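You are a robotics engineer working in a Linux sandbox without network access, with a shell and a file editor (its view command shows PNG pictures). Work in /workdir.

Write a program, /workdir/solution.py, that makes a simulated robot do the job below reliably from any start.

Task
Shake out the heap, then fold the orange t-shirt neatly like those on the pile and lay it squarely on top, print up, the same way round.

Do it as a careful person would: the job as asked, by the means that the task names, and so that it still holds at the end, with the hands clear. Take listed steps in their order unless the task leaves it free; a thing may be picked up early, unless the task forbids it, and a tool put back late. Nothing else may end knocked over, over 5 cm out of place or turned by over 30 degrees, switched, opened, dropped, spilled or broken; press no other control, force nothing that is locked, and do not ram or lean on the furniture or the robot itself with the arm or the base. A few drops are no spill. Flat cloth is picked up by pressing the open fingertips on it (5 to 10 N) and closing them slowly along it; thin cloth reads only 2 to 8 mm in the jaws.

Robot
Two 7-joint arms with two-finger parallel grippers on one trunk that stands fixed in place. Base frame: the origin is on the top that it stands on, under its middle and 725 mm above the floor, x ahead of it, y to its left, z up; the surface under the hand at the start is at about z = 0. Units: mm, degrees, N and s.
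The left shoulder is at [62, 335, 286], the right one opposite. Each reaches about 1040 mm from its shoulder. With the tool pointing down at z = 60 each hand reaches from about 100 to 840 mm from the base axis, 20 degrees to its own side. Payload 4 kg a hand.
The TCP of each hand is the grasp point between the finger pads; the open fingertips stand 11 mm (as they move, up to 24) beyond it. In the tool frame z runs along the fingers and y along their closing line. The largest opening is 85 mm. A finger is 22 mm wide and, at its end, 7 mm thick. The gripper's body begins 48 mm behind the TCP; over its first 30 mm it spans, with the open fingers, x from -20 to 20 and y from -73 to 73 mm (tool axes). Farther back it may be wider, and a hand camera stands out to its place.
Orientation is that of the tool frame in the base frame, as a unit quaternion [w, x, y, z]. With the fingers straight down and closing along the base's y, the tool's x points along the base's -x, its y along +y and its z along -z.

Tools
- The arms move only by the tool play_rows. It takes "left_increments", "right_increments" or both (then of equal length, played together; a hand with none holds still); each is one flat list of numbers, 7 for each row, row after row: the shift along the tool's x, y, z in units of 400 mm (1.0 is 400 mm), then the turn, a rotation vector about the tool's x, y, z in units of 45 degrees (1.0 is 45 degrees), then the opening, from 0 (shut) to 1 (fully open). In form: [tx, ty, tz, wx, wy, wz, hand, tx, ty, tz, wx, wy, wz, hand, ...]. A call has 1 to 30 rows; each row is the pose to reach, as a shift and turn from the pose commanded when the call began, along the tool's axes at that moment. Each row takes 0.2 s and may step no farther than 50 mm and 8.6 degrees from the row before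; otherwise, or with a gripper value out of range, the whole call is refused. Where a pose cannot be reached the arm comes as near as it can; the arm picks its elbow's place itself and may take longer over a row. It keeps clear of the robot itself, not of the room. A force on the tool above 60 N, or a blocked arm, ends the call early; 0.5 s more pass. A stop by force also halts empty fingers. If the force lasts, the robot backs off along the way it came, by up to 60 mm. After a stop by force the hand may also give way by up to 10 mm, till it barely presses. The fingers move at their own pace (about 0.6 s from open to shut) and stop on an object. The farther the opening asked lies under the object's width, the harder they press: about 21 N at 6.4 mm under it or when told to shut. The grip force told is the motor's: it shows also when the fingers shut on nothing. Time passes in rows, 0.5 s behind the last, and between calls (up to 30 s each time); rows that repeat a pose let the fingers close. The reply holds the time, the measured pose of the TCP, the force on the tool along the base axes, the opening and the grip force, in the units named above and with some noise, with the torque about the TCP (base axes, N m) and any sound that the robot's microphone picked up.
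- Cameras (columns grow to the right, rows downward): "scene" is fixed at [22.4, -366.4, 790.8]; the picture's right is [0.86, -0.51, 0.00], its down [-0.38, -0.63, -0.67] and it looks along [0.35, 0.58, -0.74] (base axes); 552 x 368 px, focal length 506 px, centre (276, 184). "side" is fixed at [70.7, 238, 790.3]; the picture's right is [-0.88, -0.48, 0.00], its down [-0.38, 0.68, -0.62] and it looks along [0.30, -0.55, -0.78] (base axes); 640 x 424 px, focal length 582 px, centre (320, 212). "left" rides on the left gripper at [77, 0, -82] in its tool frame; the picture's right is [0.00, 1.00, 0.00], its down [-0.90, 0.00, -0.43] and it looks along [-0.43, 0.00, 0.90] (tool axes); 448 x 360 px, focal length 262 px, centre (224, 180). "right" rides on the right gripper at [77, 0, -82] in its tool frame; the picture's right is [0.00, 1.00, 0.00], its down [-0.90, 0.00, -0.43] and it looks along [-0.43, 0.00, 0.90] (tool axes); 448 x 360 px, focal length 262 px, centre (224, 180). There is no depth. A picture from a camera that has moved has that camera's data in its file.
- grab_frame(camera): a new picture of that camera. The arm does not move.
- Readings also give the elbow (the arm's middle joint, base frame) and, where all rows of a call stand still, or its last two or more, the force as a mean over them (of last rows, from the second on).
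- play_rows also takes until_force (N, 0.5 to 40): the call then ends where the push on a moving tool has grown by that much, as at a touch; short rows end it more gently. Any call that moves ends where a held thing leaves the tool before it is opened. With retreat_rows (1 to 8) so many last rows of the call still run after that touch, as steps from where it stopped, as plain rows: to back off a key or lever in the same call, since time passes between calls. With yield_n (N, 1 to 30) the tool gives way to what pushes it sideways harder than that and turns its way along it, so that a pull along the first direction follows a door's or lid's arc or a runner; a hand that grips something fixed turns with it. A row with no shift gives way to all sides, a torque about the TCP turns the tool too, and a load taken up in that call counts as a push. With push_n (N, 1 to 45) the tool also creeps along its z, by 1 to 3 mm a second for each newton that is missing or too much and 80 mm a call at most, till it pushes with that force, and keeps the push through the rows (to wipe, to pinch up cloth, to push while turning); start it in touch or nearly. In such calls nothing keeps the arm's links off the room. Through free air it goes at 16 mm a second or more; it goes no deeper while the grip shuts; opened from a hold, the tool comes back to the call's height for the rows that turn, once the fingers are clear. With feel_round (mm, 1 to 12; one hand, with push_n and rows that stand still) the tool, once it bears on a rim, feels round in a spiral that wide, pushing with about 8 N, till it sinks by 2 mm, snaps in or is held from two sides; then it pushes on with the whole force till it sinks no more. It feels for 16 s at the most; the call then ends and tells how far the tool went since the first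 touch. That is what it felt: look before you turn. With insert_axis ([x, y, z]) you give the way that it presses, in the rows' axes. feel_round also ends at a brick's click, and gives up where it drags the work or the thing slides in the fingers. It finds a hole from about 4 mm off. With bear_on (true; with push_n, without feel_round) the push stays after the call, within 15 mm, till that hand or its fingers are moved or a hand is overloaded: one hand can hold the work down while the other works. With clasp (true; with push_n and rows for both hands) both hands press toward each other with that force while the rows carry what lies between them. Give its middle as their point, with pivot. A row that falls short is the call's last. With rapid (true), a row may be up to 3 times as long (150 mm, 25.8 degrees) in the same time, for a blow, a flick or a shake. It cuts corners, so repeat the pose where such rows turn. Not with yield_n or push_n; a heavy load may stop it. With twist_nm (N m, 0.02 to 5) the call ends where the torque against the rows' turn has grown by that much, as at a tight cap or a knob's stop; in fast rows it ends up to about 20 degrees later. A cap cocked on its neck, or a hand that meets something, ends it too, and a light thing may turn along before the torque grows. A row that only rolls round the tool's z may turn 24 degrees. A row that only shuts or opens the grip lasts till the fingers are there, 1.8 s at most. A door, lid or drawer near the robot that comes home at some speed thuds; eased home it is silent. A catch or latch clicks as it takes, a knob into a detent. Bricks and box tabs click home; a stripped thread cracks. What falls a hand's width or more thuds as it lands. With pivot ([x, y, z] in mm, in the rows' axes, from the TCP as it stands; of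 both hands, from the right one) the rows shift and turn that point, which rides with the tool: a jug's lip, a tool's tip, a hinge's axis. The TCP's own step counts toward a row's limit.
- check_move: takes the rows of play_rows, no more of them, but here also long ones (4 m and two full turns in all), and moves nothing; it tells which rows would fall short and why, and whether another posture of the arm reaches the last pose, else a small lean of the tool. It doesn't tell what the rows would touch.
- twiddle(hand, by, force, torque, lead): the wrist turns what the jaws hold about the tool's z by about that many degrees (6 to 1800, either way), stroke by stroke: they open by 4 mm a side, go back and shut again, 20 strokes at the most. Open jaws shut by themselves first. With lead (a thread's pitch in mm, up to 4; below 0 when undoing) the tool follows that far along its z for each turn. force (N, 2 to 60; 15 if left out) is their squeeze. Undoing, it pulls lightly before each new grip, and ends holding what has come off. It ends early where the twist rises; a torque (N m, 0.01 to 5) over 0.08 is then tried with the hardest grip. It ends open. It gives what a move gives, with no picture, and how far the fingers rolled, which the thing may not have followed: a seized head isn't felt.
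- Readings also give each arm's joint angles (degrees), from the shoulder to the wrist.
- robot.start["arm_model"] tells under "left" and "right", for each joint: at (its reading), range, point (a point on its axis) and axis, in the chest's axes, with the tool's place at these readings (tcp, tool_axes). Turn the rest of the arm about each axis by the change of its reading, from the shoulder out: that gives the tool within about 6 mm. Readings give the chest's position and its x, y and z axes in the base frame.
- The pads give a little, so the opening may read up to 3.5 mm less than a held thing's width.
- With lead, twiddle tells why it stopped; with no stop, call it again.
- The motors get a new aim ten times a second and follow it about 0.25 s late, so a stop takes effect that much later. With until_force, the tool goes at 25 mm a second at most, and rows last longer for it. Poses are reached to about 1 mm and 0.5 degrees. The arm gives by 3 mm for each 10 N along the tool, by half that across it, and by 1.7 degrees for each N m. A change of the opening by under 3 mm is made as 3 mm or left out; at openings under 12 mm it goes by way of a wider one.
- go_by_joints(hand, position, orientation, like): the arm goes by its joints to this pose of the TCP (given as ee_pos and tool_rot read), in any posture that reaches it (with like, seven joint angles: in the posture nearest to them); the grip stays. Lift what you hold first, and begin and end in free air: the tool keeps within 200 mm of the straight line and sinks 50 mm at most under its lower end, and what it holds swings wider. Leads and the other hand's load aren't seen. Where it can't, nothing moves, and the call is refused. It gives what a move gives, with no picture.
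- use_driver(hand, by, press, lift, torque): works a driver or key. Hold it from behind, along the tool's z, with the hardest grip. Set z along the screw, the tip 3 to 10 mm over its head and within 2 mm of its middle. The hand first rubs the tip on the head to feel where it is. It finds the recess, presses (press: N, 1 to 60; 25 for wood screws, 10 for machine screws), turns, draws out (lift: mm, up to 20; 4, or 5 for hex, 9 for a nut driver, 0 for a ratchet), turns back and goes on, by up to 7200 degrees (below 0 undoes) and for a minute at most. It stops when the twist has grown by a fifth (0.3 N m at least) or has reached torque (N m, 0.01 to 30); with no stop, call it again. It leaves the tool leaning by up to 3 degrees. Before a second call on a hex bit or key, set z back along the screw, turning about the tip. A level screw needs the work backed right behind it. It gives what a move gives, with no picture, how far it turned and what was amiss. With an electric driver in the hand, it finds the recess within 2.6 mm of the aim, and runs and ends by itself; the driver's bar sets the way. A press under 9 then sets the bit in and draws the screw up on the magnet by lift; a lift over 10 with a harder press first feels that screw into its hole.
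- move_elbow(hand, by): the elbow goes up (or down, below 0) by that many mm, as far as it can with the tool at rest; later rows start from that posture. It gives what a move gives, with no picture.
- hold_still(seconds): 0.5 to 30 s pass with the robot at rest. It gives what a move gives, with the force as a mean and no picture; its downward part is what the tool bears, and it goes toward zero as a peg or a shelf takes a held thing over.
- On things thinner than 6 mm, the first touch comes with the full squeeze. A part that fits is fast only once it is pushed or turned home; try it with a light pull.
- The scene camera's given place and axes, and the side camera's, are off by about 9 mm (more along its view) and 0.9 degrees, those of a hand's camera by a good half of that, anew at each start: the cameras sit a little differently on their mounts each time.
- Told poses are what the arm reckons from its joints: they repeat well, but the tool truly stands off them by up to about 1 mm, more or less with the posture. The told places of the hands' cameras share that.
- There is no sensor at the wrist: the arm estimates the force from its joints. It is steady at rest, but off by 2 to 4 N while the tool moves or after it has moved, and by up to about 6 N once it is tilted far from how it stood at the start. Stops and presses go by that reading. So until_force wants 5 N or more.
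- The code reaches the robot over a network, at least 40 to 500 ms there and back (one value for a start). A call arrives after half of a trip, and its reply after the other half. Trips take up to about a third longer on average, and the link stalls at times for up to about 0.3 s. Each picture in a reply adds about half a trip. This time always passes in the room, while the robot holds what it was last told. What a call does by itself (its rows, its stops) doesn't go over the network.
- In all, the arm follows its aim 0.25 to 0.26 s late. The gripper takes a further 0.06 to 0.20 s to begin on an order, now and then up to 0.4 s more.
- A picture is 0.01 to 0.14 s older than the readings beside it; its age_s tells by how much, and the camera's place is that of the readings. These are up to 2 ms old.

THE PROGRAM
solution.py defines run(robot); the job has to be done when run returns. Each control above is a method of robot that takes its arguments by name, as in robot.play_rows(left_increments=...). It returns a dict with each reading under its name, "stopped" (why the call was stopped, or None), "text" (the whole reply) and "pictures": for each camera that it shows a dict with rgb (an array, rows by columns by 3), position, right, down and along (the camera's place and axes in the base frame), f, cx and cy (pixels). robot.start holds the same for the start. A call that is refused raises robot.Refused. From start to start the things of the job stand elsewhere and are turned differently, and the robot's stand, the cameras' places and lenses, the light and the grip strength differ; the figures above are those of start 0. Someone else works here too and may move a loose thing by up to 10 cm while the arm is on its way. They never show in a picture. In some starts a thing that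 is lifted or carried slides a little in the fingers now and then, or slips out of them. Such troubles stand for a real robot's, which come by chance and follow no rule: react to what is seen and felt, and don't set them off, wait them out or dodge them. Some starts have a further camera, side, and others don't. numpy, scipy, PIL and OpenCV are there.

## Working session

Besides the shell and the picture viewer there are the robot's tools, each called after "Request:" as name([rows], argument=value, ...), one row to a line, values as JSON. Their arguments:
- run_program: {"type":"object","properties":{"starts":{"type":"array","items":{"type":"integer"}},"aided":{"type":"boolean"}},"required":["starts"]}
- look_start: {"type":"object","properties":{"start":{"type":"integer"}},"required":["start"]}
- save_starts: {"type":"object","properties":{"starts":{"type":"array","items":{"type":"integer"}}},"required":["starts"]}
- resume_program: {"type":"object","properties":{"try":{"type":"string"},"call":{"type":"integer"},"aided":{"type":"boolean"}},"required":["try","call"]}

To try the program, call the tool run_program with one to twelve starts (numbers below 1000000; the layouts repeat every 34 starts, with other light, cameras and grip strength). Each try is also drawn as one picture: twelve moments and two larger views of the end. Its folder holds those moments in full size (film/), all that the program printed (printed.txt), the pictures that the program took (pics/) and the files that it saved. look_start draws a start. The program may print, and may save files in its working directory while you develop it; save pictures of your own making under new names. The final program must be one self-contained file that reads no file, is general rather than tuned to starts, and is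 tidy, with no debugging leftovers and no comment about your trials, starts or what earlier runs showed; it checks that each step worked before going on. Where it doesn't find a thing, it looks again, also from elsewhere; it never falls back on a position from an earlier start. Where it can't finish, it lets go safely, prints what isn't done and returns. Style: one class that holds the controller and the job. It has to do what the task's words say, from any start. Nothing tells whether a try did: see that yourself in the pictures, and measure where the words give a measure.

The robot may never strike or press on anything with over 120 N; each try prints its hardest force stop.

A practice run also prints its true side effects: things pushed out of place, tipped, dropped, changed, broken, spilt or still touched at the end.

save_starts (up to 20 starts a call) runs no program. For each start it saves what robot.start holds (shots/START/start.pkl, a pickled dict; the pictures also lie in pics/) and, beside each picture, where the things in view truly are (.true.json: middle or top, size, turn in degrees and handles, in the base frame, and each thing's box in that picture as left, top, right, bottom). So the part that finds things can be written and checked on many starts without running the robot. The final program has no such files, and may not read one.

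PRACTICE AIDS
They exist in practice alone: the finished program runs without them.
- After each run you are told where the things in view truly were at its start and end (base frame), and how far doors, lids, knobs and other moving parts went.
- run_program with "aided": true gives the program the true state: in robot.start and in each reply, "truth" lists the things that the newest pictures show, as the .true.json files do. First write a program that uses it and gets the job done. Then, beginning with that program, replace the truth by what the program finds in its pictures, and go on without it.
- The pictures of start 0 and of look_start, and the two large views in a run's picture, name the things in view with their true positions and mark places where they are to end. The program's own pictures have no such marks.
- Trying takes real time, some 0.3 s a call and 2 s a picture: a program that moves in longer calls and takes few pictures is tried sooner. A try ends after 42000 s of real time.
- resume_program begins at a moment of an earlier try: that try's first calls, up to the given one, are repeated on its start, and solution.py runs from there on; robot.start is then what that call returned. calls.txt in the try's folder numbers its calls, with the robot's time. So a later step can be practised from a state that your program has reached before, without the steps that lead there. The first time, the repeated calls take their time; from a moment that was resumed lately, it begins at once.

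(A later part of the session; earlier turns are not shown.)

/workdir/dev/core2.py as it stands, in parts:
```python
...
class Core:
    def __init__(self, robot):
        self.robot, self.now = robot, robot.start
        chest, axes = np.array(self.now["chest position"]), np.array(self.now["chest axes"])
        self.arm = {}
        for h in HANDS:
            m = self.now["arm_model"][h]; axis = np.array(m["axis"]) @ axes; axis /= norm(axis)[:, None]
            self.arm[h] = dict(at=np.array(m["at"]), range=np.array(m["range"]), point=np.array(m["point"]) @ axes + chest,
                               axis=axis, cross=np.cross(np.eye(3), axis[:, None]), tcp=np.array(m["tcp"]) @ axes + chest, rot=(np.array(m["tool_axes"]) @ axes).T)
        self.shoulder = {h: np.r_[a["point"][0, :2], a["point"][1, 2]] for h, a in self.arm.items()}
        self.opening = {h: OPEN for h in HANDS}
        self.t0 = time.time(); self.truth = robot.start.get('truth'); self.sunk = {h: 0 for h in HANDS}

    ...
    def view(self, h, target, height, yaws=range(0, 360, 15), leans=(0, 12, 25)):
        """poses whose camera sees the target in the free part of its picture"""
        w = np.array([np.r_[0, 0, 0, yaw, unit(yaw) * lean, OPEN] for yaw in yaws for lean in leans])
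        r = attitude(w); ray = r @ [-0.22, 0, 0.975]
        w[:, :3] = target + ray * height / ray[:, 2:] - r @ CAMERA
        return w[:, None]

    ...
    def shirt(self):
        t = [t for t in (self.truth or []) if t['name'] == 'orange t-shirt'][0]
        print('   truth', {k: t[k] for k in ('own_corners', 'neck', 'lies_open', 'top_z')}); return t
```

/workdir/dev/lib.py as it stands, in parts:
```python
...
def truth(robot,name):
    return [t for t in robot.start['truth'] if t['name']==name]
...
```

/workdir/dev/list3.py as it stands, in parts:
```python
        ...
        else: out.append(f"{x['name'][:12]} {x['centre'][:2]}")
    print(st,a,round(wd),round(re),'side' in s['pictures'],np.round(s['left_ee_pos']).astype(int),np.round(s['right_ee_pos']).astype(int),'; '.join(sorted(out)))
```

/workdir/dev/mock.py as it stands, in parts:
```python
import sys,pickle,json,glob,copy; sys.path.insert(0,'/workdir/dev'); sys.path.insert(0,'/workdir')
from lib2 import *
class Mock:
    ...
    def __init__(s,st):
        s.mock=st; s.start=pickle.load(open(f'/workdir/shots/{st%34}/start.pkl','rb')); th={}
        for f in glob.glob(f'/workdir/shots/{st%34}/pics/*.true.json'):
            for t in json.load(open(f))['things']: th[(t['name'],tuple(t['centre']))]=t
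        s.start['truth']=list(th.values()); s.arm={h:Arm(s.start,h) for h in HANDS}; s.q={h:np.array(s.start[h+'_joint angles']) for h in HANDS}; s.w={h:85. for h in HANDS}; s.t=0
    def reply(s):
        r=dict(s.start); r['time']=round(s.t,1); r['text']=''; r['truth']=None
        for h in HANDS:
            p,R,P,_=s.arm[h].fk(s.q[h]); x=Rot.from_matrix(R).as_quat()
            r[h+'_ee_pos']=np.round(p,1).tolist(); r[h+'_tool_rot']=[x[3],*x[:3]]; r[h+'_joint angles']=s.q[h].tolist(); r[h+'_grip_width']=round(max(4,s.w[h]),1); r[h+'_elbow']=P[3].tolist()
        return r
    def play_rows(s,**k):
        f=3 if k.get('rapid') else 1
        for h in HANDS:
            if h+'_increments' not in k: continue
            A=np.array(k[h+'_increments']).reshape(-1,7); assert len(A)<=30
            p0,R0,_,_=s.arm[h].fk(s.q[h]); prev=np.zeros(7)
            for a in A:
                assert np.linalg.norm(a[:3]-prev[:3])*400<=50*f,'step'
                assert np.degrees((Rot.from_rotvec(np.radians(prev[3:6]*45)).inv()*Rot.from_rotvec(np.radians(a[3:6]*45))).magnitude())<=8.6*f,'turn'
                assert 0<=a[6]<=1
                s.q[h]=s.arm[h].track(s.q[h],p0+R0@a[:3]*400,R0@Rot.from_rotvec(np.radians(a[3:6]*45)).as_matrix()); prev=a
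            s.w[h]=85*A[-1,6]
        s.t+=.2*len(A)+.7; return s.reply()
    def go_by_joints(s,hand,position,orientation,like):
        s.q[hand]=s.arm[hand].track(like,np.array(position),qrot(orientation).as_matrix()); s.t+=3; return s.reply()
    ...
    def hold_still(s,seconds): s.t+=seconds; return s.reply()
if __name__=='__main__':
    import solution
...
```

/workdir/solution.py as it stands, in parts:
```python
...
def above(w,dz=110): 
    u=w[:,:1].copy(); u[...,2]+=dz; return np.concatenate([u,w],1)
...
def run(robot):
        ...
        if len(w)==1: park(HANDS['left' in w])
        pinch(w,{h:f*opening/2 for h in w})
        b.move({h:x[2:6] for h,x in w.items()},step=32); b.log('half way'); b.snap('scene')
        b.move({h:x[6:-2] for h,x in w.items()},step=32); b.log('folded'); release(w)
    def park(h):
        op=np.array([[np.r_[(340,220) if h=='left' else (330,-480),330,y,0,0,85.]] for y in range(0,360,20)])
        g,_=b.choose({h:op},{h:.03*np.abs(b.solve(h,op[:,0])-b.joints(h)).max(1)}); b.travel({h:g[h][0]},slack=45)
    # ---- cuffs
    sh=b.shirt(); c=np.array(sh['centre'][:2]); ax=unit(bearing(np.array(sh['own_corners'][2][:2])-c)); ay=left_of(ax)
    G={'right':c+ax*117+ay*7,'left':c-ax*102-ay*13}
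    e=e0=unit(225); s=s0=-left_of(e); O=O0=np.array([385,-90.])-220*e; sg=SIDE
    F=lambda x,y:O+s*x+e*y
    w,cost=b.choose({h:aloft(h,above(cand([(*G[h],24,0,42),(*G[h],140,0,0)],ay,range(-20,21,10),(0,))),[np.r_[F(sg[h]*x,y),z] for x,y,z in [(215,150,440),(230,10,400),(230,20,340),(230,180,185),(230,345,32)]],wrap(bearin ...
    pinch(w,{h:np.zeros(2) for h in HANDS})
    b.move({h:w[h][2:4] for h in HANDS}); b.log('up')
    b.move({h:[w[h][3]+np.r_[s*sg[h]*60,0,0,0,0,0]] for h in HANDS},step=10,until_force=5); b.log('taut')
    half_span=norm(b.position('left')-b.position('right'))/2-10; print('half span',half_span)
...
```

```bash
cd /workdir; cat > dev/main.py <<'E'
"""Shakes out a crumpled t-shirt, folds it like those on the pile and lays it on top of them.

Lengths are in mm and angles in degrees, in the base frame. A pose of a hand is
[x, y, z, yaw, lean x, lean y, opening], a way is a list of poses. A frame on the table is
(origin, heading), with y along the heading and x to the right of it; a shirt's frame has its
origin in the middle of the hem and heads for the collar.
"""
from itertools import permutations, product

import cv2
import numpy as np
from scipy import ndimage
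from scipy.spatial.transform import Rotation

HANDS = ("left", "right")
SIDE = {"left": 1, "right": -1}
OPEN, AJAR = 85.0, 26.0
FINGERTIP = 24.0
UPPER_ARM, FOREARM, HAND = 421.0, 314.0, 309.5
CAMERA = np.array([77.0, 0.0, -82.0])
# Balls (x, y, z, radius) that cover the hand, in the tool frame; RADII adds those of the arm.
HAND_BALLS = np.array([
    [0, 0, -12, 14], [0, 42, -60, 22], [0, -42, -60, 22], [0, 0, -100, 42], [80, 0, -85, 28],
    [-45, 0, -125, 24], [48, 24, -175, 30], [48, -24, -175, 30], [0, 0, -170, 46],
    [0, 0, -240, 46], [0, 0, -310, 52]], float)
RADII = np.r_[HAND_BALLS[:, 3], 45, 45, 55, 50, 50]
CLEARANCE = 22.0

UNSEEN, OTHER, MAT, WOOD, CLOTH = range(5)
CELL = 2.5
GRID = np.stack(np.meshgrid(np.arange(-350, 950, CELL), np.arange(-950, 650, CELL), indexing="ij"), -1)

# The outline of half a t-shirt, in widths and lengths of the folded one.
PATTERN = np.array([(0, 0), (0.85, 0), (0.85, 1.12), (1.0, 1.12), (1.08, 1.3), (0.95, 1.62), (0.3, 1.88), (0, 1.88)])

CUFF_INSET, CUFF_SPAN = 24, 420
HEM_DRAG, HEM_SAG, HEM_SHAKE = 0, 0, False
INSET, SLEEVE_INSET, FOLD_LIFT, FOLD_LEAN = 22, 22, 0.7, 30
HALF_GRIP, BULGE = 62, 10
CARRY_DEPTH, CARRY_LEAN, CARRY_DRAG = 40, 50, 10


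def unit(angle):
    return np.stack([np.cos(np.radians(angle)), np.sin(np.radians(angle))], -1)


def bearing(v):
    return np.degrees(np.arctan2(v[..., 1], v[..., 0]))


def wrap(angle):
    return (angle + 180) % 360 - 180


def left_of(v):
    return np.stack([-v[..., 1], v[..., 0]], -1)


def norm(v):
    return np.sqrt((v * v).sum(-1))


def over(x):
    return np.maximum(x, 0)


def acos(x):
    return np.degrees(np.arccos(np.clip(x, -1, 1)))


def world(frame, points):
    return frame[0] + np.asarray(points) @ unit(frame[1] + np.array([-90, 0]))


def local(frame, points):
    return (points - frame[0]) @ unit(frame[1] + np.array([-90, 0])).T


def lookup(chart, points):
    index = np.clip(np.round((points - GRID[0, 0]) / CELL).astype(int), 0, np.array(chart.shape) - 1)
    return chart[index[..., 0], index[..., 1]]


def attitude(poses):
    """The tool's axes at these poses, as the columns of rotation matrices."""
    flat = poses.reshape(-1, 7)
    zero = np.zeros(len(flat))
    lean = Rotation.from_rotvec(np.c_[-flat[:, 5], flat[:, 4], zero], degrees=True)
    yaw = Rotation.from_rotvec(np.c_[zero, zero, flat[:, 3]], degrees=True)
    return ((lean * yaw).as_matrix() * [-1, 1, -1]).reshape(*poses.shape[:-1], 3, 3)


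def as_pose(place, axes, opening):
    lean = unit(bearing(-axes[:, 2])) * acos(-axes[2, 2])
    upright = Rotation.from_rotvec([lean[1], -lean[0], 0], degrees=True).apply(-axes[:, 0])
    return np.r_[place, bearing(upright), lean, opening]


def drawn_back(poses, by):
    """These poses, moved back along the fingers."""
    poses = np.array(poses, float)
    poses[..., :3] -= by * attitude(poses)[..., 2]
    return poses


def between(ways, step, turn):
    """These ways with poses put in, so that all move together in steps no longer than those given."""
    legs = np.diff(ways, axis=-2)
    lean, yaw = norm(legs[..., 4:6]), np.abs(legs[..., 3])
    need = np.maximum(norm(legs[..., :3]) / step, (np.hypot(yaw, lean) + 0.3 * np.minimum(yaw, lean)) / turn)
    counts = np.ceil(need.max(tuple(range(need.ndim - 1)))).clip(1).astype(int)
    poses = [ways[..., k, :] + legs[..., k, :] * (i + 1) / n for k, n in enumerate(counts) for i in range(n)]
    return np.stack([ways[..., 0, :]] + poses, -2)


def classify(picture):
    """What each pixel shows, told by its colour."""
    rgb = cv2.GaussianBlur(picture["rgb"].astype(np.float32) / 255, (0, 0), 0.9)
    light, red, yellow = cv2.split(cv2.cvtColor(rgb, cv2.COLOR_RGB2Lab))
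    warmth = np.hypot(red, yellow) / (light + 16)
    cloth = (red > np.interp(light, [20, 40, 60, 70, 78, 85], [10.5, 14.5, 17.5, 15.5, 11.5, 7])) & (yellow > red)
    mat = (red < -3) & (red < -0.3 * yellow) & (light > 12) & (light < 80)
    wood = (warmth > 0.15) & (yellow > 8) & ~cloth & ~mat
    if wood.any():
        wood &= warmth > 0.65 * np.percentile(warmth[wood], 70)
    return np.select([cloth, mat, wood], [CLOTH, MAT, WOOD], OTHER).astype(np.uint8)


def flatten(picture, height):
    """What the picture shows at each cell of the grid, taken to lie at this height."""
    ray = np.dstack([GRID, np.full(GRID.shape[:2], height)]) - picture["position"]
    scale = picture["f"] / np.maximum(ray @ picture["along"], 1.0)
    column = ray @ picture["right"] * scale + picture["cx"] - 0.5
    row = ray @ picture["down"] * scale + picture["cy"] - 0.5
    return cv2.remap(classify(picture), column.astype(np.float32), row.astype(np.float32), cv2.INTER_NEAREST)


def mosaic(pictures, height):
    """One chart of several pictures; each cell comes from the steepest view that isn't hidden."""
    charts = np.array([flatten(p, height) for p in pictures])
    doubt = np.array([norm(GRID - np.array(p["position"][:2])) for p in pictures])
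    doubt += 2000 * (charts == OTHER) + 4000 * (charts == UNSEEN)
    return np.take_along_axis(charts, doubt.argmin(0)[None], 0)[0]


def patches(mask, least_area):
    """The connected parts of a mask, with their holes filled, the largest first."""
    labels, _ = ndimage.label(ndimage.binary_opening(mask, iterations=2))
    areas = np.bincount(labels.ravel())[1:] * CELL ** 2
    return [ndimage.binary_fill_holes(labels == k + 1) for k in np.argsort(-areas) if areas[k] > least_area]


def print_on(chart, patch):
    """The points of the print on this patch of cloth, or None."""
    found = patches(patch & (chart != CLOTH) & (chart != WOOD), 2500)
    return GRID[found[0]] if found else None


class ShirtFolder:
    """Drives both arms, reads the cameras and does the job."""

    def __init__(self, robot):
        self.robot, self.now = robot, robot.start
        chest, axes = np.array(self.now["chest position"]), np.array(self.now["chest axes"])
        self.arm, self.shoulder = {}, {}
        for hand in HANDS:
            model = self.now["arm_model"][hand]
            axis, point = np.array(model["axis"]) @ axes, np.array(model["point"]) @ axes + chest
            axis /= norm(axis)[:, None]
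            self.arm[hand] = dict(
                at=np.array(model["at"]), range=np.array(model["range"]), point=point, axis=axis,
                cross=np.cross(np.eye(3), axis[:, None]), tcp=np.array(model["tcp"]) @ axes + chest,
                tool=(np.array(model["tool_axes"]) @ axes).T)
            self.shoulder[hand] = np.r_[point[0, :2], point[1, 2]]
        self.opening = {hand: OPEN for hand in HANDS}
        self.random = np.random.default_rng(0)
        self.wall = self.space = self.mat = None
        self.things = np.full(GRID.shape[:2], 1000.0)
        self.pile = self.pile_size = self.pile_top = self.pile_print = None
        self.cloth, self.print_up = None, False
        self.folding_costs = {}

    # ---- readings

    def joints(self, hand):
        return np.array(self.now[hand + "_joint angles"], float)

    def rotation(self, hand):
        return Rotation.from_quat(np.roll(self.now[hand + "_tool_rot"], -1))

    def pose(self, hand):
        return as_pose(self.now[hand + "_ee_pos"], self.rotation(hand).as_matrix(), self.opening[hand])

    def holds(self, hands):
        return all(self.now[hand + "_grip_width"] > 0.5 for hand in hands)

    def picture(self, hand):
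        return self.robot.grab_frame(camera=hand)["pictures"][hand]

    # ---- the model of the arms

    def chain(self, hand, q):
        """The tool's place and axes, and each joint's point and axis, at the joint angles q."""
        arm = self.arm[hand]
        turns = np.moveaxis(np.radians(q - arm["at"]), -1, 0)[..., None, None]
        rot, shift = np.broadcast_to(np.eye(3), q.shape[:-1] + (3, 3)), np.zeros(3)
        points, axes = [], []
        for point, axis, cross, turn in zip(arm["point"], arm["axis"], arm["cross"], turns):
            points.append(rot @ point + shift)
            axes.append(rot @ axis)
            rot = rot @ (np.eye(3) + np.sin(turn) * cross + (1 - np.cos(turn)) * (cross @ cross))
            shift = points[-1] - rot @ point
        return rot @ arm["tcp"] + shift, rot @ arm["tool"], np.stack(points, -2), np.stack(axes, -2)

    def follow(self, hand, q, place, goal):
        """The joint angles nearest to q that bring the tool to a pose close by."""
        for _ in range(2):
            tcp, tool, points, axes = self.chain(hand, q)
            error = np.concatenate([(place - tcp) / 1000, np.cross(tool, goal, axis=-2).sum(-1) / 2], -1)
            effect = np.concatenate([np.cross(axes, (tcp[..., None, :] - points) / 1000), axes], -1)
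            step = effect @ np.linalg.solve(np.swapaxes(effect, -1, -2) @ effect + 1e-4 * np.eye(6), error[..., None])
            q = q + np.clip(np.degrees(step[..., 0]), -30, 30)
        return q

    def solve(self, hand, poses):
        """The joint angles for these poses with the elbow up."""
        goal = attitude(poses)
        wrist = poses[..., :3] - HAND * goal[..., 2] - self.shoulder[hand]
        far = np.clip(norm(wrist), 200, UPPER_ARM + FOREARM - 5)
        q = np.zeros(poses.shape)
        q[..., 0] = -SIDE[hand] * bearing(wrist)
        q[..., 1] = acos(wrist[..., 2] / norm(wrist))
        q[..., 1] -= acos((UPPER_ARM ** 2 + far ** 2 - FOREARM ** 2) / (2 * UPPER_ARM * far))
        q[..., 3] = 180 - acos((UPPER_ARM ** 2 + FOREARM ** 2 - far ** 2) / (2 * UPPER_ARM * FOREARM))
        rest = np.swapaxes(self.chain(hand, q)[1], -1, -2) @ goal
        q[..., 4] = SIDE[hand] * bearing(-rest[..., :2, 2])
        q[..., 5] = acos(rest[..., 2, 2])
        q[..., 6] = -SIDE[hand] * bearing(rest[..., 2, :2])
        return self.follow(hand, q, poses[..., :3], goal)

    def track(self, hand, q, ways):
        """The joint angles along these ways, as the arm takes them from q."""
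        goals, angles = attitude(ways), []
        for k in range(ways.shape[-2]):
            q = self.follow(hand, q, ways[..., k, :3], goals[..., k, :, :])
            angles.append(q)
        return np.stack(angles, -2)

    def balls(self, hand, q):
        tcp, tool, points, _ = self.chain(hand, q)
        elbow, wrist = points[..., 3, :], points[..., 5, :]
        links = [wrist + (elbow - wrist) * t for t in (1 / 3, 2 / 3, 1)]
        links += [elbow + (self.shoulder[hand] - elbow) * t for t in (1 / 3, 2 / 3)]
        gripper = tcp[..., None, :] + HAND_BALLS[:, :3] @ np.swapaxes(tool, -1, -2)
        return np.concatenate([gripper, np.stack(links, -2)], -2)

    def room(self, hand, balls):
        """How far an arm's balls keep from the wall and its sill, the robot's stand and the table's things."""
        x, y, z = np.moveaxis(balls, -1, 0)
        wall = -local(self.wall, balls[..., :2])[..., 1]
        sill = np.hypot(over(wall - 62), over(np.abs(z - 185) - 20))
        foot = np.sqrt(over(np.abs(x + 25) - 65) ** 2 + y ** 2 + over(z - 100) ** 2) - 32
        mast = np.hypot(np.hypot(x + 0.3 * over(z - 110), y), over(z - 900)) - 22
        gap = np.minimum.reduce([wall, sill, foot, mast]) - RADII
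        for side, shoulder in self.shoulder.items():
            n = len(HAND_BALLS) if side == hand else len(RADII)
            base = np.hypot(norm(balls[..., :n, :2] - shoulder[:2]), over(z[..., :n] - shoulder[2]))
            gap[..., :n] = np.minimum(gap[..., :n], base - 55 - RADII[:n])
        below = np.minimum(z, np.hypot(lookup(self.things, balls[..., :2]), over(z - 45))) + 15 - RADII
        return np.minimum(gap.min(-1), below[..., 1:].min(-1))

    @staticmethod
    def apart(a, b):
        square = (a * a).sum(-1)[..., :, None] + (b * b).sum(-1)[..., None, :] - 2 * a @ np.swapaxes(b, -1, -2)
        return (np.sqrt(over(square)) - RADII[:, None] - RADII).min((-1, -2))

    def ease(self, hand, q):
        """The least margin of each posture, in clearance or its worth in joint travel, and its balls."""
        low, high = self.arm[hand]["range"].T
        balls = self.balls(hand, q)
        margins = [3 * np.minimum(q - low, high - q).min(-1), 2 * (q[..., 3] - 14), 2 * (np.abs(q[..., 5]) - 8)]
        return np.minimum.reduce(margins + [self.room(hand, balls)]), balls

    # ---- planning

    def rate(self, hand, ways, bias):
        """The best of these ways for one arm: the ways, their want of margin, their cost and their balls."""
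        poses = between(ways, 110, 25)
        q = self.track(hand, self.solve(hand, ways[:, 0]), poses)
        ease, balls = self.ease(hand, q)
        miss = norm(self.chain(hand, q)[0] - poses[..., :3]).max(1)
        jump = np.abs(np.diff(q, axis=1)).max((1, 2), initial=0)
        want = over(CLEARANCE - ease.min(1)) + over(miss - 3) + over(jump - 45)
        cost = want + bias + 0.05 * norm(ways[..., 4:6]).mean(1) + 0.02 * over(60 - ease.min(1))
        best = np.argsort(cost)[:70]
        return ways[best], want[best], cost[best], balls[best]

    def rests(self, hand):
        """Places where a hand may wait while the other works."""
        poses = np.array([np.r_[self.shoulder[hand][:2] + far * unit(angle), 360, angle + 180, 0, 0, OPEN]
                          for far in (300, 420) for angle in range(-120, 121, 20)])
        return poses[:, None], 0.02 * np.abs(self.solve(hand, poses) - self.joints(hand)).max(1)

    def choose(self, options):
        """From (ways, bias) for each hand, the pair of ways that fits best, and its want of margin."""
        left, right = (self.rate(hand, *(options.get(hand) or self.rests(hand))) for hand in HANDS)
        moments = np.linspace(0, 1, max(left[3].shape[1], right[3].shape[1]))
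        balls = [b[:, np.round(moments * (b.shape[1] - 1)).astype(int)] for b in (left[3], right[3])]
        alone = left[2][:, None] + right[2]
        best = (np.inf,)
        for chunk in np.array_split(np.argsort(alone, axis=None), alone.size // 150 + 1):
            i, j = np.unravel_index(chunk, alone.shape)
            if alone[i[0], j[0]] >= best[0]:
                break
            clash = over(CLEARANCE - self.apart(balls[0][i], balls[1][j]).min(-1))
            k = (alone[i, j] + clash).argmin()
            best = min(best, (alone[i[k], j[k]] + clash[k], i[k], j[k], clash[k]))
        _, i, j, clash = best
        return {"left": left[0][i], "right": right[0][j]}, left[1][i] + right[1][j] + clash

    def share(self, options):
        """Gives one or two jobs to the hands that do them best: the ways, their want of margin, the hands."""
        best = (None, np.inf)
        for hands in permutations(HANDS, len(options)):
            plan, want = self.choose(dict(zip(hands, options)))
            if want < best[1]:
                best = (plan, want, hands)
            if want == 0:
                break
        return best

    def margin(self, tracks, rest):
        """The least margin while arms go through these joint angles; near its ends a way may be as tight as they."""
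        found = {hand: self.ease(hand, tracks.get(hand, rest[hand])) for hand in HANDS}
        gaps = [self.apart(found["left"][1], found["right"][1])]
        for hand in tracks:
            gaps += [found[hand][0], found[hand][1][:, 0, 2] - 135]
        ramp = np.linspace(0, 1, len(gaps[0]))
        return min(np.min(g + over(CLEARANCE - g[0]) * ramp[::-1] + over(CLEARANCE - g[-1]) * ramp) for g in gaps)

    def route_margin(self, route):
        rest, least = {hand: self.joints(hand) for hand in HANDS}, np.inf
        for leg in route:
            least = min(least, self.margin({hand: np.linspace(rest[hand], q, 18) for hand, q in leg.items()}, rest))
            rest.update(leg)
        return least

    def route(self, ends, detour):
        """Legs (hand -> joint angles) that lead to these postures through free air."""
        plain = [[ends]] + [[{hand: ends[hand]} for hand in order] for order in permutations(ends)]
        best, margin = None, -np.inf
        for attempt in range(3 * detour, 600):
            route = list(plain[attempt % len(plain)])
            for hand in list(self.random.permutation(list(ends)))[:(attempt >= 3) + (attempt % 120 >= 60)]:
                via = self.joints(hand) + (ends[hand] - self.joints(hand)) * self.random.uniform(0.1, 0.9)
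                lift, bend = self.random.uniform(-12, 30), self.random.uniform(70, 115)
                via[:6] = via[0] + self.random.uniform(-50, 40), lift, 0, bend, 0, min(180 - lift - bend, 100)
                last = [hand in leg for leg in route].index(True)
                route.insert(self.random.integers(last + 1), {str(hand): via})
            found = self.route_margin(route)
            if found > margin:
                best, margin = route, found
            if margin > 16:
                break
        if margin < -5:
            raise RuntimeError("the arms find no clear way")
        return best

    # ---- moving

    def play(self, rows, **options):
        """Plays up to 30 poses for each hand in one call; tells whether nothing stopped it."""
        increments = {}
        for hand, poses in rows.items():
            back = self.rotation(hand).inv()
            shift = back.apply(poses[:, :3] - self.pose(hand)[:3]) / 400
            turn = (back * Rotation.from_matrix(attitude(poses))).as_rotvec(degrees=True) / 45
            increments[hand + "_increments"] = np.c_[shift, turn, np.clip(poses[:, 6] / OPEN, 0, 1)].ravel().tolist()
            self.opening[hand] = poses[-1, 6]
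        self.now = self.robot.play_rows(**increments, **options)
        return not self.now["stopped"]

    def from_here(self, ways, step, turn):
        full = np.array([[self.pose(hand), *way] for hand, way in ways.items()])
        full[:, :, 3] = np.unwrap(full[:, :, 3], period=360)
        return between(full, step, turn)[:, 1:]

    def move(self, ways, step=42, **options):
        """Takes the hands along these ways; tells whether nothing stopped them."""
        while True:
            rows = self.from_here(ways, step, 7.8)
            if not self.play(dict(zip(ways, rows[:, :30])), **options):
                return False
            if rows.shape[1] <= 30:
                return True
            ways = dict(zip(ways, rows[:, 30:]))

    def swing(self, hand, q):
        """Goes by the joints to this posture; tells whether the robot would."""
        place, axes = self.chain(hand, q)[:2]
        turn = np.roll(Rotation.from_matrix(axes).as_quat(), 1)
        try:
            self.now = self.robot.go_by_joints(hand=hand, position=place.tolist(), orientation=turn.tolist(), like=q.tolist())
        except self.robot.Refused:
            return False
        return not self.now["stopped"]

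    def glide(self, leg, openings):
        """Takes the arms straight through their joints' angles to these postures; tells whether they got there."""
        here = {hand: self.joints(hand) for hand in HANDS}
        count = 1
        for hand, q in leg.items():
            places, axes = self.chain(hand, np.linspace(here[hand], q, 25))[:2]
            turns = Rotation.from_matrix(axes[1:] @ np.swapaxes(axes[:-1], 1, 2)).magnitude()
            count = max(count, int(24 * max(norm(np.diff(places, axis=0)).max() / 40, np.degrees(turns).max() / 7.2)) + 1)
        ways = {}
        for hand, q in leg.items():
            places, axes = self.chain(hand, np.linspace(here[hand], q, count + 1))[:2]
            ways[hand] = np.array([as_pose(place, tool, openings[hand]) for place, tool in zip(places, axes)])
        tracks = {hand: self.track(hand, here[hand], way) for hand, way in ways.items()}
        near = all(np.abs(tracks[hand][-1] - q).max() < 35 for hand, q in leg.items())
        if near and self.margin(tracks, here) > min(self.route_margin([leg]) - 3, 10):
            return self.move({hand: way[1:] for hand, way in ways.items()}, step=46)
        return all(self.route_margin([{hand: q}]) > -5 and self.swing(hand, q) for hand, q in leg.items())

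    def travel(self, plan):
        """Brings the empty hands, elbows up, to where their ways begin."""
        ends = {hand: self.solve(hand, way[0]) for hand, way in plan.items()}
        openings = {hand: way[0, 6] for hand, way in plan.items()}
        for attempt in range(4):
            if all(self.glide(leg, openings) for leg in self.route(ends, attempt > 0)):
                break
        else:
            raise RuntimeError("the arms can't get to where they are needed")
        for hand, q in ends.items():
            if np.abs(self.joints(hand) - q).max() > 10:
                self.swing(hand, q)
        if any(self.opening[hand] != openings[hand] for hand in plan):
            self.move({hand: way[:1] for hand, way in plan.items()})

    # ---- seeing

    def views(self, hand, target, height):
        """Poses from which the hand's camera looks down on the target, and their bias."""
        yaw, lean = np.array(list(product(range(0, 360, 15), (0, 10, 20, 32, 45)))).T
        poses = np.c_[np.zeros((len(yaw), 3)), yaw, unit(yaw) * lean[:, None], np.full(len(yaw), OPEN)]
        axes = attitude(poses)
        ray = axes @ [-0.33, 0, 0.944]
        poses[:, :3] = target + ray * height / ray[:, 2:] - axes @ CAMERA
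        effort = np.abs(self.solve(hand, poses) - self.joints(hand)).max(1)
        return poses[:, None], 0.03 * effort + 0.2 * np.abs(lean - 20)

    def look_at(self, targets, height):
        """Pictures of these points (hand -> x, y, z) from above."""
        options = {}
        for hand, target in targets.items():
            ways, bias = zip(*(self.views(hand, target, height * share) for share in (1, 0.85)))
            options[hand] = np.concatenate(ways), np.r_[bias[0], bias[1] + 3]
        self.travel(self.choose(options)[0])
        return [self.picture(hand) for hand in targets]

    def find_wall(self, pictures):
        """The wall's foot is the longest line at which the wooden top ends."""
        points, facing = [], []
        for picture in pictures:
            chart = flatten(picture, 0)
            wood, other = (cv2.blur((chart == kind).astype(np.float32), (13, 13)) for kind in (WOOD, OTHER))
            edge = (wood > 0.4) & (other > 0.4)
            points.append(GRID[edge])
            facing.append(bearing(np.stack(np.gradient(other - wood), -1)[edge]))
        points, facing = np.concatenate(points), np.concatenate(facing)
        best = (300, None, None)
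        for angle in range(-90, 91):
            edge = points[np.abs(wrap(facing - angle)) < 20]
            far = edge @ unit(angle)
            votes = np.convolve(np.bincount((far[far > 150] // 5).astype(int), minlength=3), [1, 2, 1], "same")
            if votes.max() > best[0]:
                best = (votes.max(), angle, edge[np.abs(far - 5 * votes.argmax() - 2.5) < 12])
        _, angle, edge = best
        if angle is not None:
            self.wall = (edge.mean(0), angle - np.degrees(np.polyfit(edge @ unit(angle + 90), edge @ unit(angle), 1)[0]))

    def survey(self):
        """Finds the wall, the heap and the pile, and charts where there is room for the shirt."""
        first = self.now["pictures"]
        pictures = [first[hand] for hand in HANDS]
        self.find_wall(pictures)
        if self.wall is None:
            self.find_wall(first.values())
        if self.wall is None:
            raise RuntimeError("the table's far edge isn't to be seen")
        for spots in ([(340, 60), (290, -440)], [(420, -120), (120, -600)], [(300, 300), (480, -480)]):
            spots = np.array(spots, float)
            spots -= over(local(self.wall, spots)[:, 1:] + 260) * unit(self.wall[1])
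            pictures += self.look_at({hand: np.r_[spot, 0] for hand, spot in zip(HANDS, spots)}, 540)
            chart = mosaic(pictures[2:], 25)
            found = [(patch, print_on(chart, patch)) for patch in patches(chart == CLOTH, 12000)]
            found.sort(key=lambda item: 0 if item[1] is None else -len(item[1]))
            if len(found) > 1 and found[0][1] is not None:
                self.find_wall(pictures)
                self.cloth = GRID[found[1][0]]
                self.chart_table(pictures + self.study_pile(GRID[found[0][0]].mean(0)))
                return
        raise RuntimeError("the heap and the pile aren't both to be seen")

    def carrier(self, point):
        return min(HANDS, key=lambda hand: norm(point - self.shoulder[hand][:2]))

    def printed_patch(self, picture, height, near):
        """The points of the printed cloth nearest to a place and those of its print, or None."""
        chart = flatten(picture, height)
        found = [(GRID[patch], print_on(chart, patch)) for patch in patches(chart == CLOTH, 12000)]
        found = [item for item in found if item[1] is not None]
        return min(found, key=lambda item: norm(item[1].mean(0) - near), default=None)

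    def study_pile(self, near):
        """Measures the pile from straight above, its height by the print's parallax; gives the pictures."""
        hand = self.carrier(near)
        for attempt in range(4):
            ways, bias = self.views(hand, np.r_[near, 50], 370 + 40 * attempt)
            aside = np.pad(unit(ways[..., 3] + 90) * 110, ((0, 0), (0, 0), (0, 5)))
            ways = np.concatenate([np.concatenate([ways + sign * aside, ways], 1) for sign in (-1, 1)])
            plan = self.choose({hand: (ways, np.tile(bias, 2))})[0]
            self.travel(plan)
            pictures = [self.picture(hand)]
            self.move({hand: plan[hand][1:]})
            pictures.append(self.picture(hand))
            seen = [self.printed_patch(picture, 0, near) for picture in pictures]
            if any(item is None for item in seen):
                continue
            base = np.array(pictures[0]["position"][:2]) - pictures[1]["position"][:2]
            parallax = (seen[1][1].mean(0) - seen[0][1].mean(0)) @ base / (base @ base)
            self.pile_top = pictures[1]["position"][2] * parallax / (1 + parallax)
            points, printed = self.printed_patch(pictures[1], self.pile_top, near) or seen[1]
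            centre, size, angle = cv2.minAreaRect(points.astype(np.float32))
            heading = angle + 90 * (size[1] > size[0])
            heading += 180 * ((printed.mean(0) - centre) @ unit(heading) > 0)
            self.pile, self.pile_size, self.pile_print = (np.array(centre), heading), np.sort(size), printed
            if norm(near - centre) < 50 and self.pile_top > 5 and len(points) * CELL ** 2 > 0.8 * np.prod(size):
                return pictures
            near = np.array(centre)
        raise RuntimeError("the pile can't be made out")

    def off_pile(self, points):
        return norm(over(np.abs(local(self.pile, points)) - self.pile_size / 2))

    def chart_table(self, pictures):
        """Charts the free top: the mat, the bare wood between it and the wall, and where the heap lies."""
        charts = np.array([flatten(picture, 0) for picture in pictures])
        green = GRID[patches((charts == MAT).any(0), 0)[0]]
        corners = local(self.wall, green)
        hull = cv2.convexHull(np.round((world(self.wall, np.r_[corners, corners * [1, 0]]) - GRID[0, 0]) / CELL).astype(np.int32))
        table = cv2.fillConvexPoly(np.zeros(GRID.shape[:2], np.uint8), hull[..., ::-1].copy(), 1) > 0
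        strip = local(self.wall, GRID)[..., 1] > np.percentile(corners[:, 1], 98) - 10
        free = np.isin(charts, (MAT, CLOTH)).any(0) | (charts == WOOD).any(0) & strip
        free = ndimage.binary_closing(free, np.ones((3, 3)), iterations=4) & (self.off_pile(GRID) > 20) & table
        self.space = CELL * (ndimage.distance_transform_edt(free) - ndimage.distance_transform_edt(~free))
        self.things = CELL * ndimage.distance_transform_edt(free | ~ndimage.binary_erosion(table, iterations=8))
        self.mat = table & ~strip & (self.off_pile(GRID) > 50)

    def see_shirt(self, expected, height=6):
        """Looks at where the shirt should lie and takes its outline; looks again if it isn't all in view."""
        for attempt in range(4):
            middle = expected.mean(0)
            shift = np.array([0, 130.0])
            targets = {hand: np.r_[middle + SIDE[hand] * shift, 0] for hand in HANDS}
            chart = mosaic(self.look_at(targets, 470 + 30 * attempt), height)
            found = patches(((chart == CLOTH) | (chart == WOOD) & self.mat) & (self.off_pile(GRID) > 15), 12000)
            if found:
                patch = min(found, key=lambda part: norm(GRID[part].mean(0) - middle))
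                expected = self.cloth = GRID[patch]
                self.print_up = print_on(chart, patch) is not None
                if not (chart[ndimage.binary_dilation(patch, iterations=3)] == UNSEEN).any():
                    return
        raise RuntimeError("the shirt isn't to be seen")

    def find_hem(self):
        """The frame of a straight edge as long as a hem, with two square corners, and its half length; or None."""
        width = self.pile_size[0]
        best = (0.86, None)
        for heading in range(0, 360, 2):
            x, y = local((np.zeros(2), heading), self.cloth).T
            edge = np.percentile(y, 0.5)
            near = y < edge + 0.7 * width
            low, high = np.percentile(x[near], (1, 99))
            fill = near.sum() * CELL ** 2 / ((high - low) * 0.7 * width) - 0.05 * abs(high - low - 1.66 * width) / width
            if 1.4 * width < high - low < 1.9 * width and fill > best[0]:
                best = (fill, ((world((0, heading), [(low + high) / 2, edge]), heading), (high - low) / 1.96))
        return best[1]

    def sections(self, frame, levels):
        """Where the shirt begins and ends in x at these values of y."""
        x, y = local(frame, self.cloth).T
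        cuts = [x[np.abs(y - level) < 5] for level in levels]
        return np.array([(cut.min(), cut.max()) if len(cut) else (0, 0) for cut in cuts])

    def align(self, frame):
        """The frame set on the middle line of the shirt as it lies, and the shirt's length."""
        y = local(frame, self.cloth)[:, 1]
        levels = y.min() + np.ptp(y) * np.array([0.12, 0.2, 0.3, 0.4, 0.5, 0.88, 0.9, 0.92])
        slope, offset = np.polyfit(levels, self.sections(frame, levels).mean(1), 1)
        frame = (world(frame, [offset, 0]), frame[1] - np.degrees(np.arctan(slope)))
        low, high = np.percentile(local(frame, self.cloth)[:, 1], (0.7, 99.95))
        return (world(frame, [0, low]), frame[1]), high - low

    def lies_flat(self, frame, length):
        cuts = self.sections(frame, length * np.array([0.1, 0.2, 0.3, 0.4, 0.5, 0.75, 0.82])) / self.pile_size[0]
        return length > 1.75 * self.pile_size[1] and np.abs(cuts).min() > 0.74 and np.abs(cuts[:5]).max() < 0.95

    # ---- gestures: ways that begin above a pinch and end clear of the cloth let go

    @staticmethod
    def grips(path, closing, pitches, drifts=(0,)):
        """Ways of the fingertips along a path of (x, y, z, lean, opening), closing along one line."""
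        path = np.array(path, float)
        flip, pitch, drift = np.array(list(product((0, 180), pitches, drifts)), float).T[..., None]
        ways = np.zeros((len(flip), len(path), 7))
        ways[..., :3], ways[..., 3], ways[..., 6] = path[:, :3], bearing(closing) + 90 + flip, path[:, 4]
        ways[..., 4:6] = (pitch + drift * np.linspace(0, 1, len(path)))[..., None] * left_of(closing)
        ways[..., 4:6] += path[:, 3, None] * closing
        return ways

    @staticmethod
    def gesture(tips):
        """Ways of the fingertips as ways of the hand, with the approach and the retreat."""
        ways = drawn_back(tips, FINGERTIP)
        away = drawn_back(ways[:, -1:], 40)
        away[..., 6] = AJAR
        return np.concatenate([drawn_back(ways[:, :1], 115), ways, away, away + [0, 0, 80, 0, 0, 0, 0]], 1)

    @staticmethod
    def edge_grip(edge, inward, inset, height=9):
        """The first point of a path that pinches an edge, with the outer finger just off the cloth."""
        return (*(edge + inward * (inset - 16) / 2), height, 0, inset + 10)

    def hanging(self, hand, grip, closing, path, turn):
        """Ways that pinch, lift, turn the hand by so much and follow a path through the air."""
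        picks = self.grips([grip, (*grip[:2], 120, 0, 0)], closing, range(-30, 31, 15))
        outward = unit(bearing(path[:, :2] - self.shoulder[hand][:2]))
        height = np.clip((path[:, 2:] - 80) / 330, 0, 1)
        ways = []
        for lean, low_lean, sideways in product((0, 20, 40, 60), (0, 25), (-15, 0, 15)):
            aloft = np.zeros((len(picks), len(path), 7))
            aloft[..., :3], aloft[..., 3] = path, picks[:, :1, 3] + turn
            aloft[..., 4:6] = left_of(outward) * sideways - outward * (low_lean + (lean - low_lean) * height)
            ways.append(np.concatenate([picks, aloft], 1))
        return self.gesture(np.concatenate(ways)), 0

    def plan_shake(self, tips, inset, frame):
        """Two tips of the cloth (left, right) are lifted, and the shirt is laid on the frame, its low end first."""
        line = unit(bearing(tips[0] - tips[1]))
        turn = wrap(frame[1] - 90 - bearing(line))
        span = norm(tips[0] - tips[1]) - 2 * inset
        options = {}
        for hand, tip in zip(HANDS, tips):
            x = SIDE[hand] * CUFF_SPAN / 2
            path = [(x * min(span / CUFF_SPAN, 1), 110, 410), (x, 110, 410), (x, 20, 320), (x, 180, 165), (x, 345, 10)]
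            path = np.array([(*world(frame, point[:2]), point[2]) for point in path])
            grip = (*(tip - SIDE[hand] * line * inset), 9, 0, 44)
            options[hand] = self.hanging(hand, grip, left_of(line), path, turn)
        return self.choose(options)

    def plan_relay(self, hem, edges, inset, frame, flip):
        """The hem is taken at two edges (x, y), and the shirt is laid on the frame, its collar first."""
        length = PATTERN[-1, 1] * self.pile_size[1]
        turn = wrap(frame[1] - hem[1] + 180 * flip)
        reach = norm(edges[0] - edges[1]) / 2
        top, best = length + HEM_DRAG, (None, np.inf)
        hands = HANDS if unit(hem[1])[0] > 0 else HANDS[::-1]
        options = {}
        for hand, edge, x in zip(hands, edges, np.array([-reach, reach]) * (-1 if flip else 1)):
            path = [(top + 5, length + 25), (top - 5, length - 25), ((top + 20) / 2 + HEM_SAG, length / 2 - 10 - HEM_SAG), (inset, 7)]
            path = np.array([(*world(frame, (x, y)), z) for y, z in path])
            grip = self.edge_grip(world(hem, edge), unit(hem[1]), inset)
            options[hand] = self.hanging(hand, grip, unit(hem[1]), path, turn)
        return (*self.choose(options), hands)

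    def plan_fold(self, line, edges, insets, landing, rough=False):
        """Edges (x, y) behind a line are pinched and laid over it, each where it is mirrored."""
        options = []
        inward = unit(line[1])
        leans = np.array([0] if rough else [FOLD_LEAN, FOLD_LEAN / 2, 0, -15])
        for (x, y), inset in zip(edges, insets):
            reach, ways = -y - inset, []
            for lean in leans:
                path = [self.edge_grip(world(line, (x, y)), inward, inset)]
                for u in (0.5, 1) if rough else np.linspace(0, 1, 7)[1:]:
                    along = reach * (u - 0.5 - np.cos(np.pi * u) / 2)
                    height = 6 + (landing - 6) * u + FOLD_LIFT * reach * over(np.sin(np.pi * u)) ** 0.8
                    path.append((*world(line, (x, along)), height, lean * np.clip(2 * u - 0.8, 0, 1), 0))
                ways.append(self.grips(path, inward, range(-40, 41, 20 if rough else 10), (-20, 0, 20)))
            options.append((self.gesture(np.concatenate(ways)), np.repeat(0.15 * np.abs(leans - FOLD_LEAN), len(ways[0]))))
        return self.share(options)

    def plan_carry(self, bundle, length, depth):
        """The folded shirt is lifted by its fold and laid on the pile the other side up, its collar first."""
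        hand, inward, collar = self.carrier(self.pile[0]), unit(bundle[1]), unit(self.pile[1])
        hang = length - depth
        lift = [(*world(bundle, (0, (depth - 24) / 2)), 12, 0, depth + 18),
                (*world(bundle, (0, depth + 0.35 * hang)), 0.75 * hang, 0, 0),
                (*world(bundle, (0, depth + 0.8 * hang)), hang + 80, 0, 0)]
        picks = self.grips(lift, inward, range(-20, 21, 10))
        end = depth - length / 2
        path = np.array([(end + hang + CARRY_DRAG, hang + 45, 0), (end + hang + CARRY_DRAG, hang - 5, 0),
                         (end + 0.5 * hang, 0.62 * hang, 0.5), (end + 0.15 * hang, 0.27 * hang, 0.9), (end, 16, 1)])
        turn = wrap(self.pile[1] - bundle[1] - 180)
        ways, bias = [], []
        for by, lean, pitch in product((turn, turn - 360 * np.sign(turn)), np.linspace(CARRY_LEAN, -15, 5), (-15, 0, 15)):
            lay = np.zeros((len(picks), len(path) + 1, 7))
            lay[:, 1:, :2], lay[:, 1:, 2] = self.pile[0] + path[:, :1] * collar, self.pile_top + path[:, 1]
            lay[:, 1:, 3], lay[:, 1:, 4:6] = picks[:, :1, 3] + by, left_of(collar) * pitch - collar * lean * path[:, 2:]
            lay[:, 0] = (picks[:, -1] + lay[:, 1]) / 2
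            ways.append(np.concatenate([picks, lay], 1))
            bias += [0.2 * abs(lean - CARRY_LEAN) + 0.2 * abs(pitch) + 0.01 * abs(by)] * len(picks)
        return (*self.choose({hand: (self.gesture(np.concatenate(ways)), np.array(bias))}), hand)

    # ---- where to fold

    def pattern(self, frame):
        """Points round the shirt as it would lie on this frame."""
        half = np.concatenate([np.linspace(a, b, 8, endpoint=False) for a, b in zip(PATTERN, PATTERN[1:])]) * self.pile_size
        return world(frame, np.r_[half, half * [-1, 1]])

    def side_line(self, frame, side):
        return world(frame, (side * self.pile_size[0] / 2, 0)), frame[1] + 90 * side

    def cross_line(self, frame, length):
        return world(frame, (0, length - self.pile_size[1] - BULGE)), frame[1]

    def folding_cost(self, frame):
        """The want of margin in folding a shirt that lies on this frame, and in picking it up."""
        key = (*frame[0], frame[1])
        if key not in self.folding_costs:
            (hem, _), (sleeve, level), (_, length) = PATTERN[[1, 4, -1]] * self.pile_size
            half, line = self.pile_size[0] / 2, self.cross_line(frame, length)
            folds = [(self.side_line(frame, side), [(side * 25, half - hem), (side * level, half - sleeve)]) for side in (-1, 1)]
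            folds.append((line, [(x, local(line, frame[0])[1]) for x in (-HALF_GRIP, HALF_GRIP)]))
            cost = sum(self.plan_fold(line, edges, [INSET] * 2, 15, rough=True)[1] for line, edges in folds)
            pick = self.grips([(*line[0], 12, 0, 58), (*world(line, (0, 150)), 260, 0, 0)], unit(line[1]), (-20, 0, 20))
            self.folding_costs[key] = cost + self.choose({self.carrier(self.pile[0]): (self.gesture(pick), 0)})[1]
        return self.folding_costs[key]

    def choose_place(self, headings, laying_cost):
        """The frame with room for the shirt on which the arms can best lay and fold it."""
        length = PATTERN[-1, 1] * self.pile_size[1]
        centres = np.array(list(product(range(180, 640, 20), range(-420, 380, 20))), float)
        places = []
        for heading in headings:
            origins = centres - unit(heading) * length / 2
            outlines = origins[:, None] + self.pattern((0, heading))
            room = np.minimum(lookup(self.space, outlines).min(1), -local(self.wall, outlines)[..., 1].max(1) - 15)
            prior = 2 * over(12 - room) + 0.1 * over(50 - room) + 0.02 * norm(centres - [400, -40])
            for _ in range(8):
                k = prior.argmin()
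                places.append((prior[k], origins[k], heading, room[k]))
                prior[norm(centres - centres[k]) < 45] = np.inf
        best = (np.inf, None)
        for prior, origin, heading, room in sorted(places, key=lambda place: place[0])[:60]:
            if best[0] <= prior + 3:
                break
            cost = prior + self.folding_cost((origin, heading))
            if cost < best[0]:
                cost += laying_cost((origin, heading))
            if cost < best[0]:
                best = (cost, (origin, heading))
        return best[1]

    # ---- handling the cloth

    def edge_is_there(self, hand, edge, inward):
        chart = flatten(self.picture(hand), 6)
        inner, outer = (lookup(chart, edge + inward * depth + np.array(list(product((-3, 0, 3), repeat=2)))) for depth in (18, -28))
        return np.isin(inner, (MAT, WOOD)).mean() < 0.5 and (outer == CLOTH).mean() < 0.5

    def pinch(self, plan, want, edges, slide=True, check=True):
        """Pinches the cloth at these edges (hand -> point, way in); tells whether all hands hold it, else they let go."""
        if want > 30:
            raise RuntimeError("the cloth lies out of the arms' reach")
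        self.travel(plan)
        arrived = self.move({hand: [drawn_back(plan[hand][1], 45)] for hand in edges})
        if arrived and (not check or all(self.edge_is_there(hand, *edges[hand]) for hand in edges)):
            if self.move({hand: [drawn_back(plan[hand][1], by) for by in (22, 8, 0)] for hand in edges}):
                rows = {}
                for hand, (_, inward) in edges.items():
                    shut = np.array([0, 0, 0, 0.2, 0.4, 0.6, 0.8, 1, 1, 1])
                    rows[hand] = np.tile(self.pose(hand), (len(shut), 1))
                    rows[hand][:, :2] += shut[:, None] * inward * (self.opening[hand] / 2 if slide else 4)
                    rows[hand][:, 6] *= (1 - shut) * (self.opening[hand] * (1 - shut) > 12)
                if self.play(rows, push_n=7) and self.holds(edges):
                    return True
        self.let_go(edges)
        return False

    def let_go(self, hands):
        """Opens the fingers and draws the hands back and up."""
        ways = {}
        for hand in hands:
            here = np.r_[self.pose(hand)[:6], max(self.opening[hand], AJAR)]
            ways[hand] = [here, drawn_back(here, 40), drawn_back(here, 40) + [0, 0, 80, 0, 0, 0, 0]]
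        self.move(ways)

    def lay(self, ways, step=34):
        """Carries the cloth along these ways and lets it go; tells whether it stayed in the fingers."""
        for _ in range(3):
            if self.move(ways, step):
                break
            left = min(norm(way[:, :3] - self.pose(hand)[:3]).argmin() for hand, way in ways.items())
            ways = {hand: way[min(left + 1, len(way) - 1):] for hand, way in ways.items()}
        held = self.holds(ways)
        self.let_go(ways)
        return held

    def shake(self, heading):
        swing = np.r_[45 * unit(heading), 20, 0, 0, 0, 0]
        beats = np.array([0, 1, 1, -1, -1, 1, 1, -1, -1, 0])[:, None]
        self.play({hand: self.pose(hand) + beats * swing for hand in HANDS}, rapid=True)

    # ---- the job

    def shake_out(self, attempt):
        """Lifts the cloth by its two farthest tips, shakes it and lays it out; tells whether it was shaken."""
        rim = cv2.convexHull(self.cloth.astype(np.float32))[:, 0].astype(float)
        ends = rim[list(np.unravel_index(norm(rim[:, None] - rim).argmax(), (len(rim),) * 2))]
        ends = ends[np.argsort(-ends[:, 1])]
        line = unit(bearing(ends[0] - ends[1]))
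        tips = []
        for end, outward in zip(ends, (line, -line)):
            tip = self.cloth[((self.cloth - end) @ outward > -30) & (norm(self.cloth - end) < 55)].mean(0)
            tips.append(tip + outward * ((end - tip) @ outward))
        inset = CUFF_INSET + 5 * (attempt % 3)

        def laying_cost(frame):
            hem = (world(frame, (0, 80)), frame[1])
            edges = np.array([(-0.74, 0), (0.74, 0)]) * self.pile_size
            return self.plan_shake(tips, inset, frame)[1] + self.plan_relay(hem, edges, INSET, frame, False)[1]

        frame = self.choose_place(range(105, 256, 15), laying_cost)
        plan, want = self.plan_shake(tips, inset, frame)
        if not self.pinch(plan, want, dict(zip(HANDS, zip(tips, (-line, line)))), slide=False, check=attempt < 3):
            self.see_shirt(self.cloth, 10)
            return False
        self.move({hand: way[2:4] for hand, way in plan.items()})
        self.move({hand: way[4:5] for hand, way in plan.items()}, step=12, until_force=7)
        held = self.holds(HANDS)
        for hand, way in plan.items():
            way[5:, :2] += self.pose(hand)[:2] - way[4, :2]
        self.shake(frame[1])
        self.lay({hand: way[5:-2] for hand, way in plan.items()})
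        self.see_shirt(self.pattern(frame))
        return held

    def relay(self, hem, half, flip, attempt):
        """Lifts the shirt by the corners of its hem and lays it flat, turned over if asked."""
        x, y = local(hem, self.cloth).T
        edges = np.array([(at, y[np.abs(x - at) < 11].min()) for at in (22 - half, half - 22)])
        inset = 26 + 4 * (attempt % 3)
        ahead = (unit(hem[1])[0] > 0) != flip
        frame = self.choose_place(range(-75, 76, 15) if ahead else range(105, 256, 15),
                                  lambda place: self.plan_relay(hem, edges, inset, place, flip)[1])
        plan, want, hands = self.plan_relay(hem, edges, inset, frame, flip)
        if not self.pinch(plan, want, {hand: (world(hem, edge), unit(hem[1])) for hand, edge in zip(hands, edges)}, check=attempt < 5):
            self.see_shirt(self.cloth)
            return False
        self.move({hand: way[2:4] for hand, way in plan.items()})
        if HEM_SHAKE:
            self.shake(frame[1])
        self.lay({hand: way[4:-2] for hand, way in plan.items()})
        self.see_shirt(self.pattern(frame))
        return True

    def spread(self):
        """Shakes the shirt out and lays it flat on its front; gives its frame and length."""
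        self.see_shirt(self.cloth, 10)
        shaken = laid = False
        for attempt in range(7):
            hem = self.find_hem() if shaken else None
            if hem is None:
                shaken, laid = self.shake_out(attempt) or shaken, False
                continue
            frame, length = self.align(hem[0])
            flat = laid and self.lies_flat(frame, length)
            if flat and not self.print_up:
                return frame, length
            laid = self.relay(*hem, flat, attempt) or laid
        raise RuntimeError("the shirt doesn't come to lie flat")

    def overhang(self, line, bands):
        """In each band along a fold line, the farthest edge (x, y) of the cloth that is still behind it."""
        x, y = local(line, self.cloth).T
        edges = {}
        for k, (low, high) in enumerate(np.sort(bands)):
            band = (x > low) & (x < high)
            if band.any() and y[band].min() < -30:
                edges[k] = (x[band & (y < y[band].min() + 8)].mean(), y[band].min())
        return edges

    def fold(self, line, bands, insets, landing):
        """Folds the cloth over a line, holding it in these bands, till nothing is left behind the line."""
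        for attempt in range(4):
            edges = self.overhang(line, bands)
            if not edges:
                return
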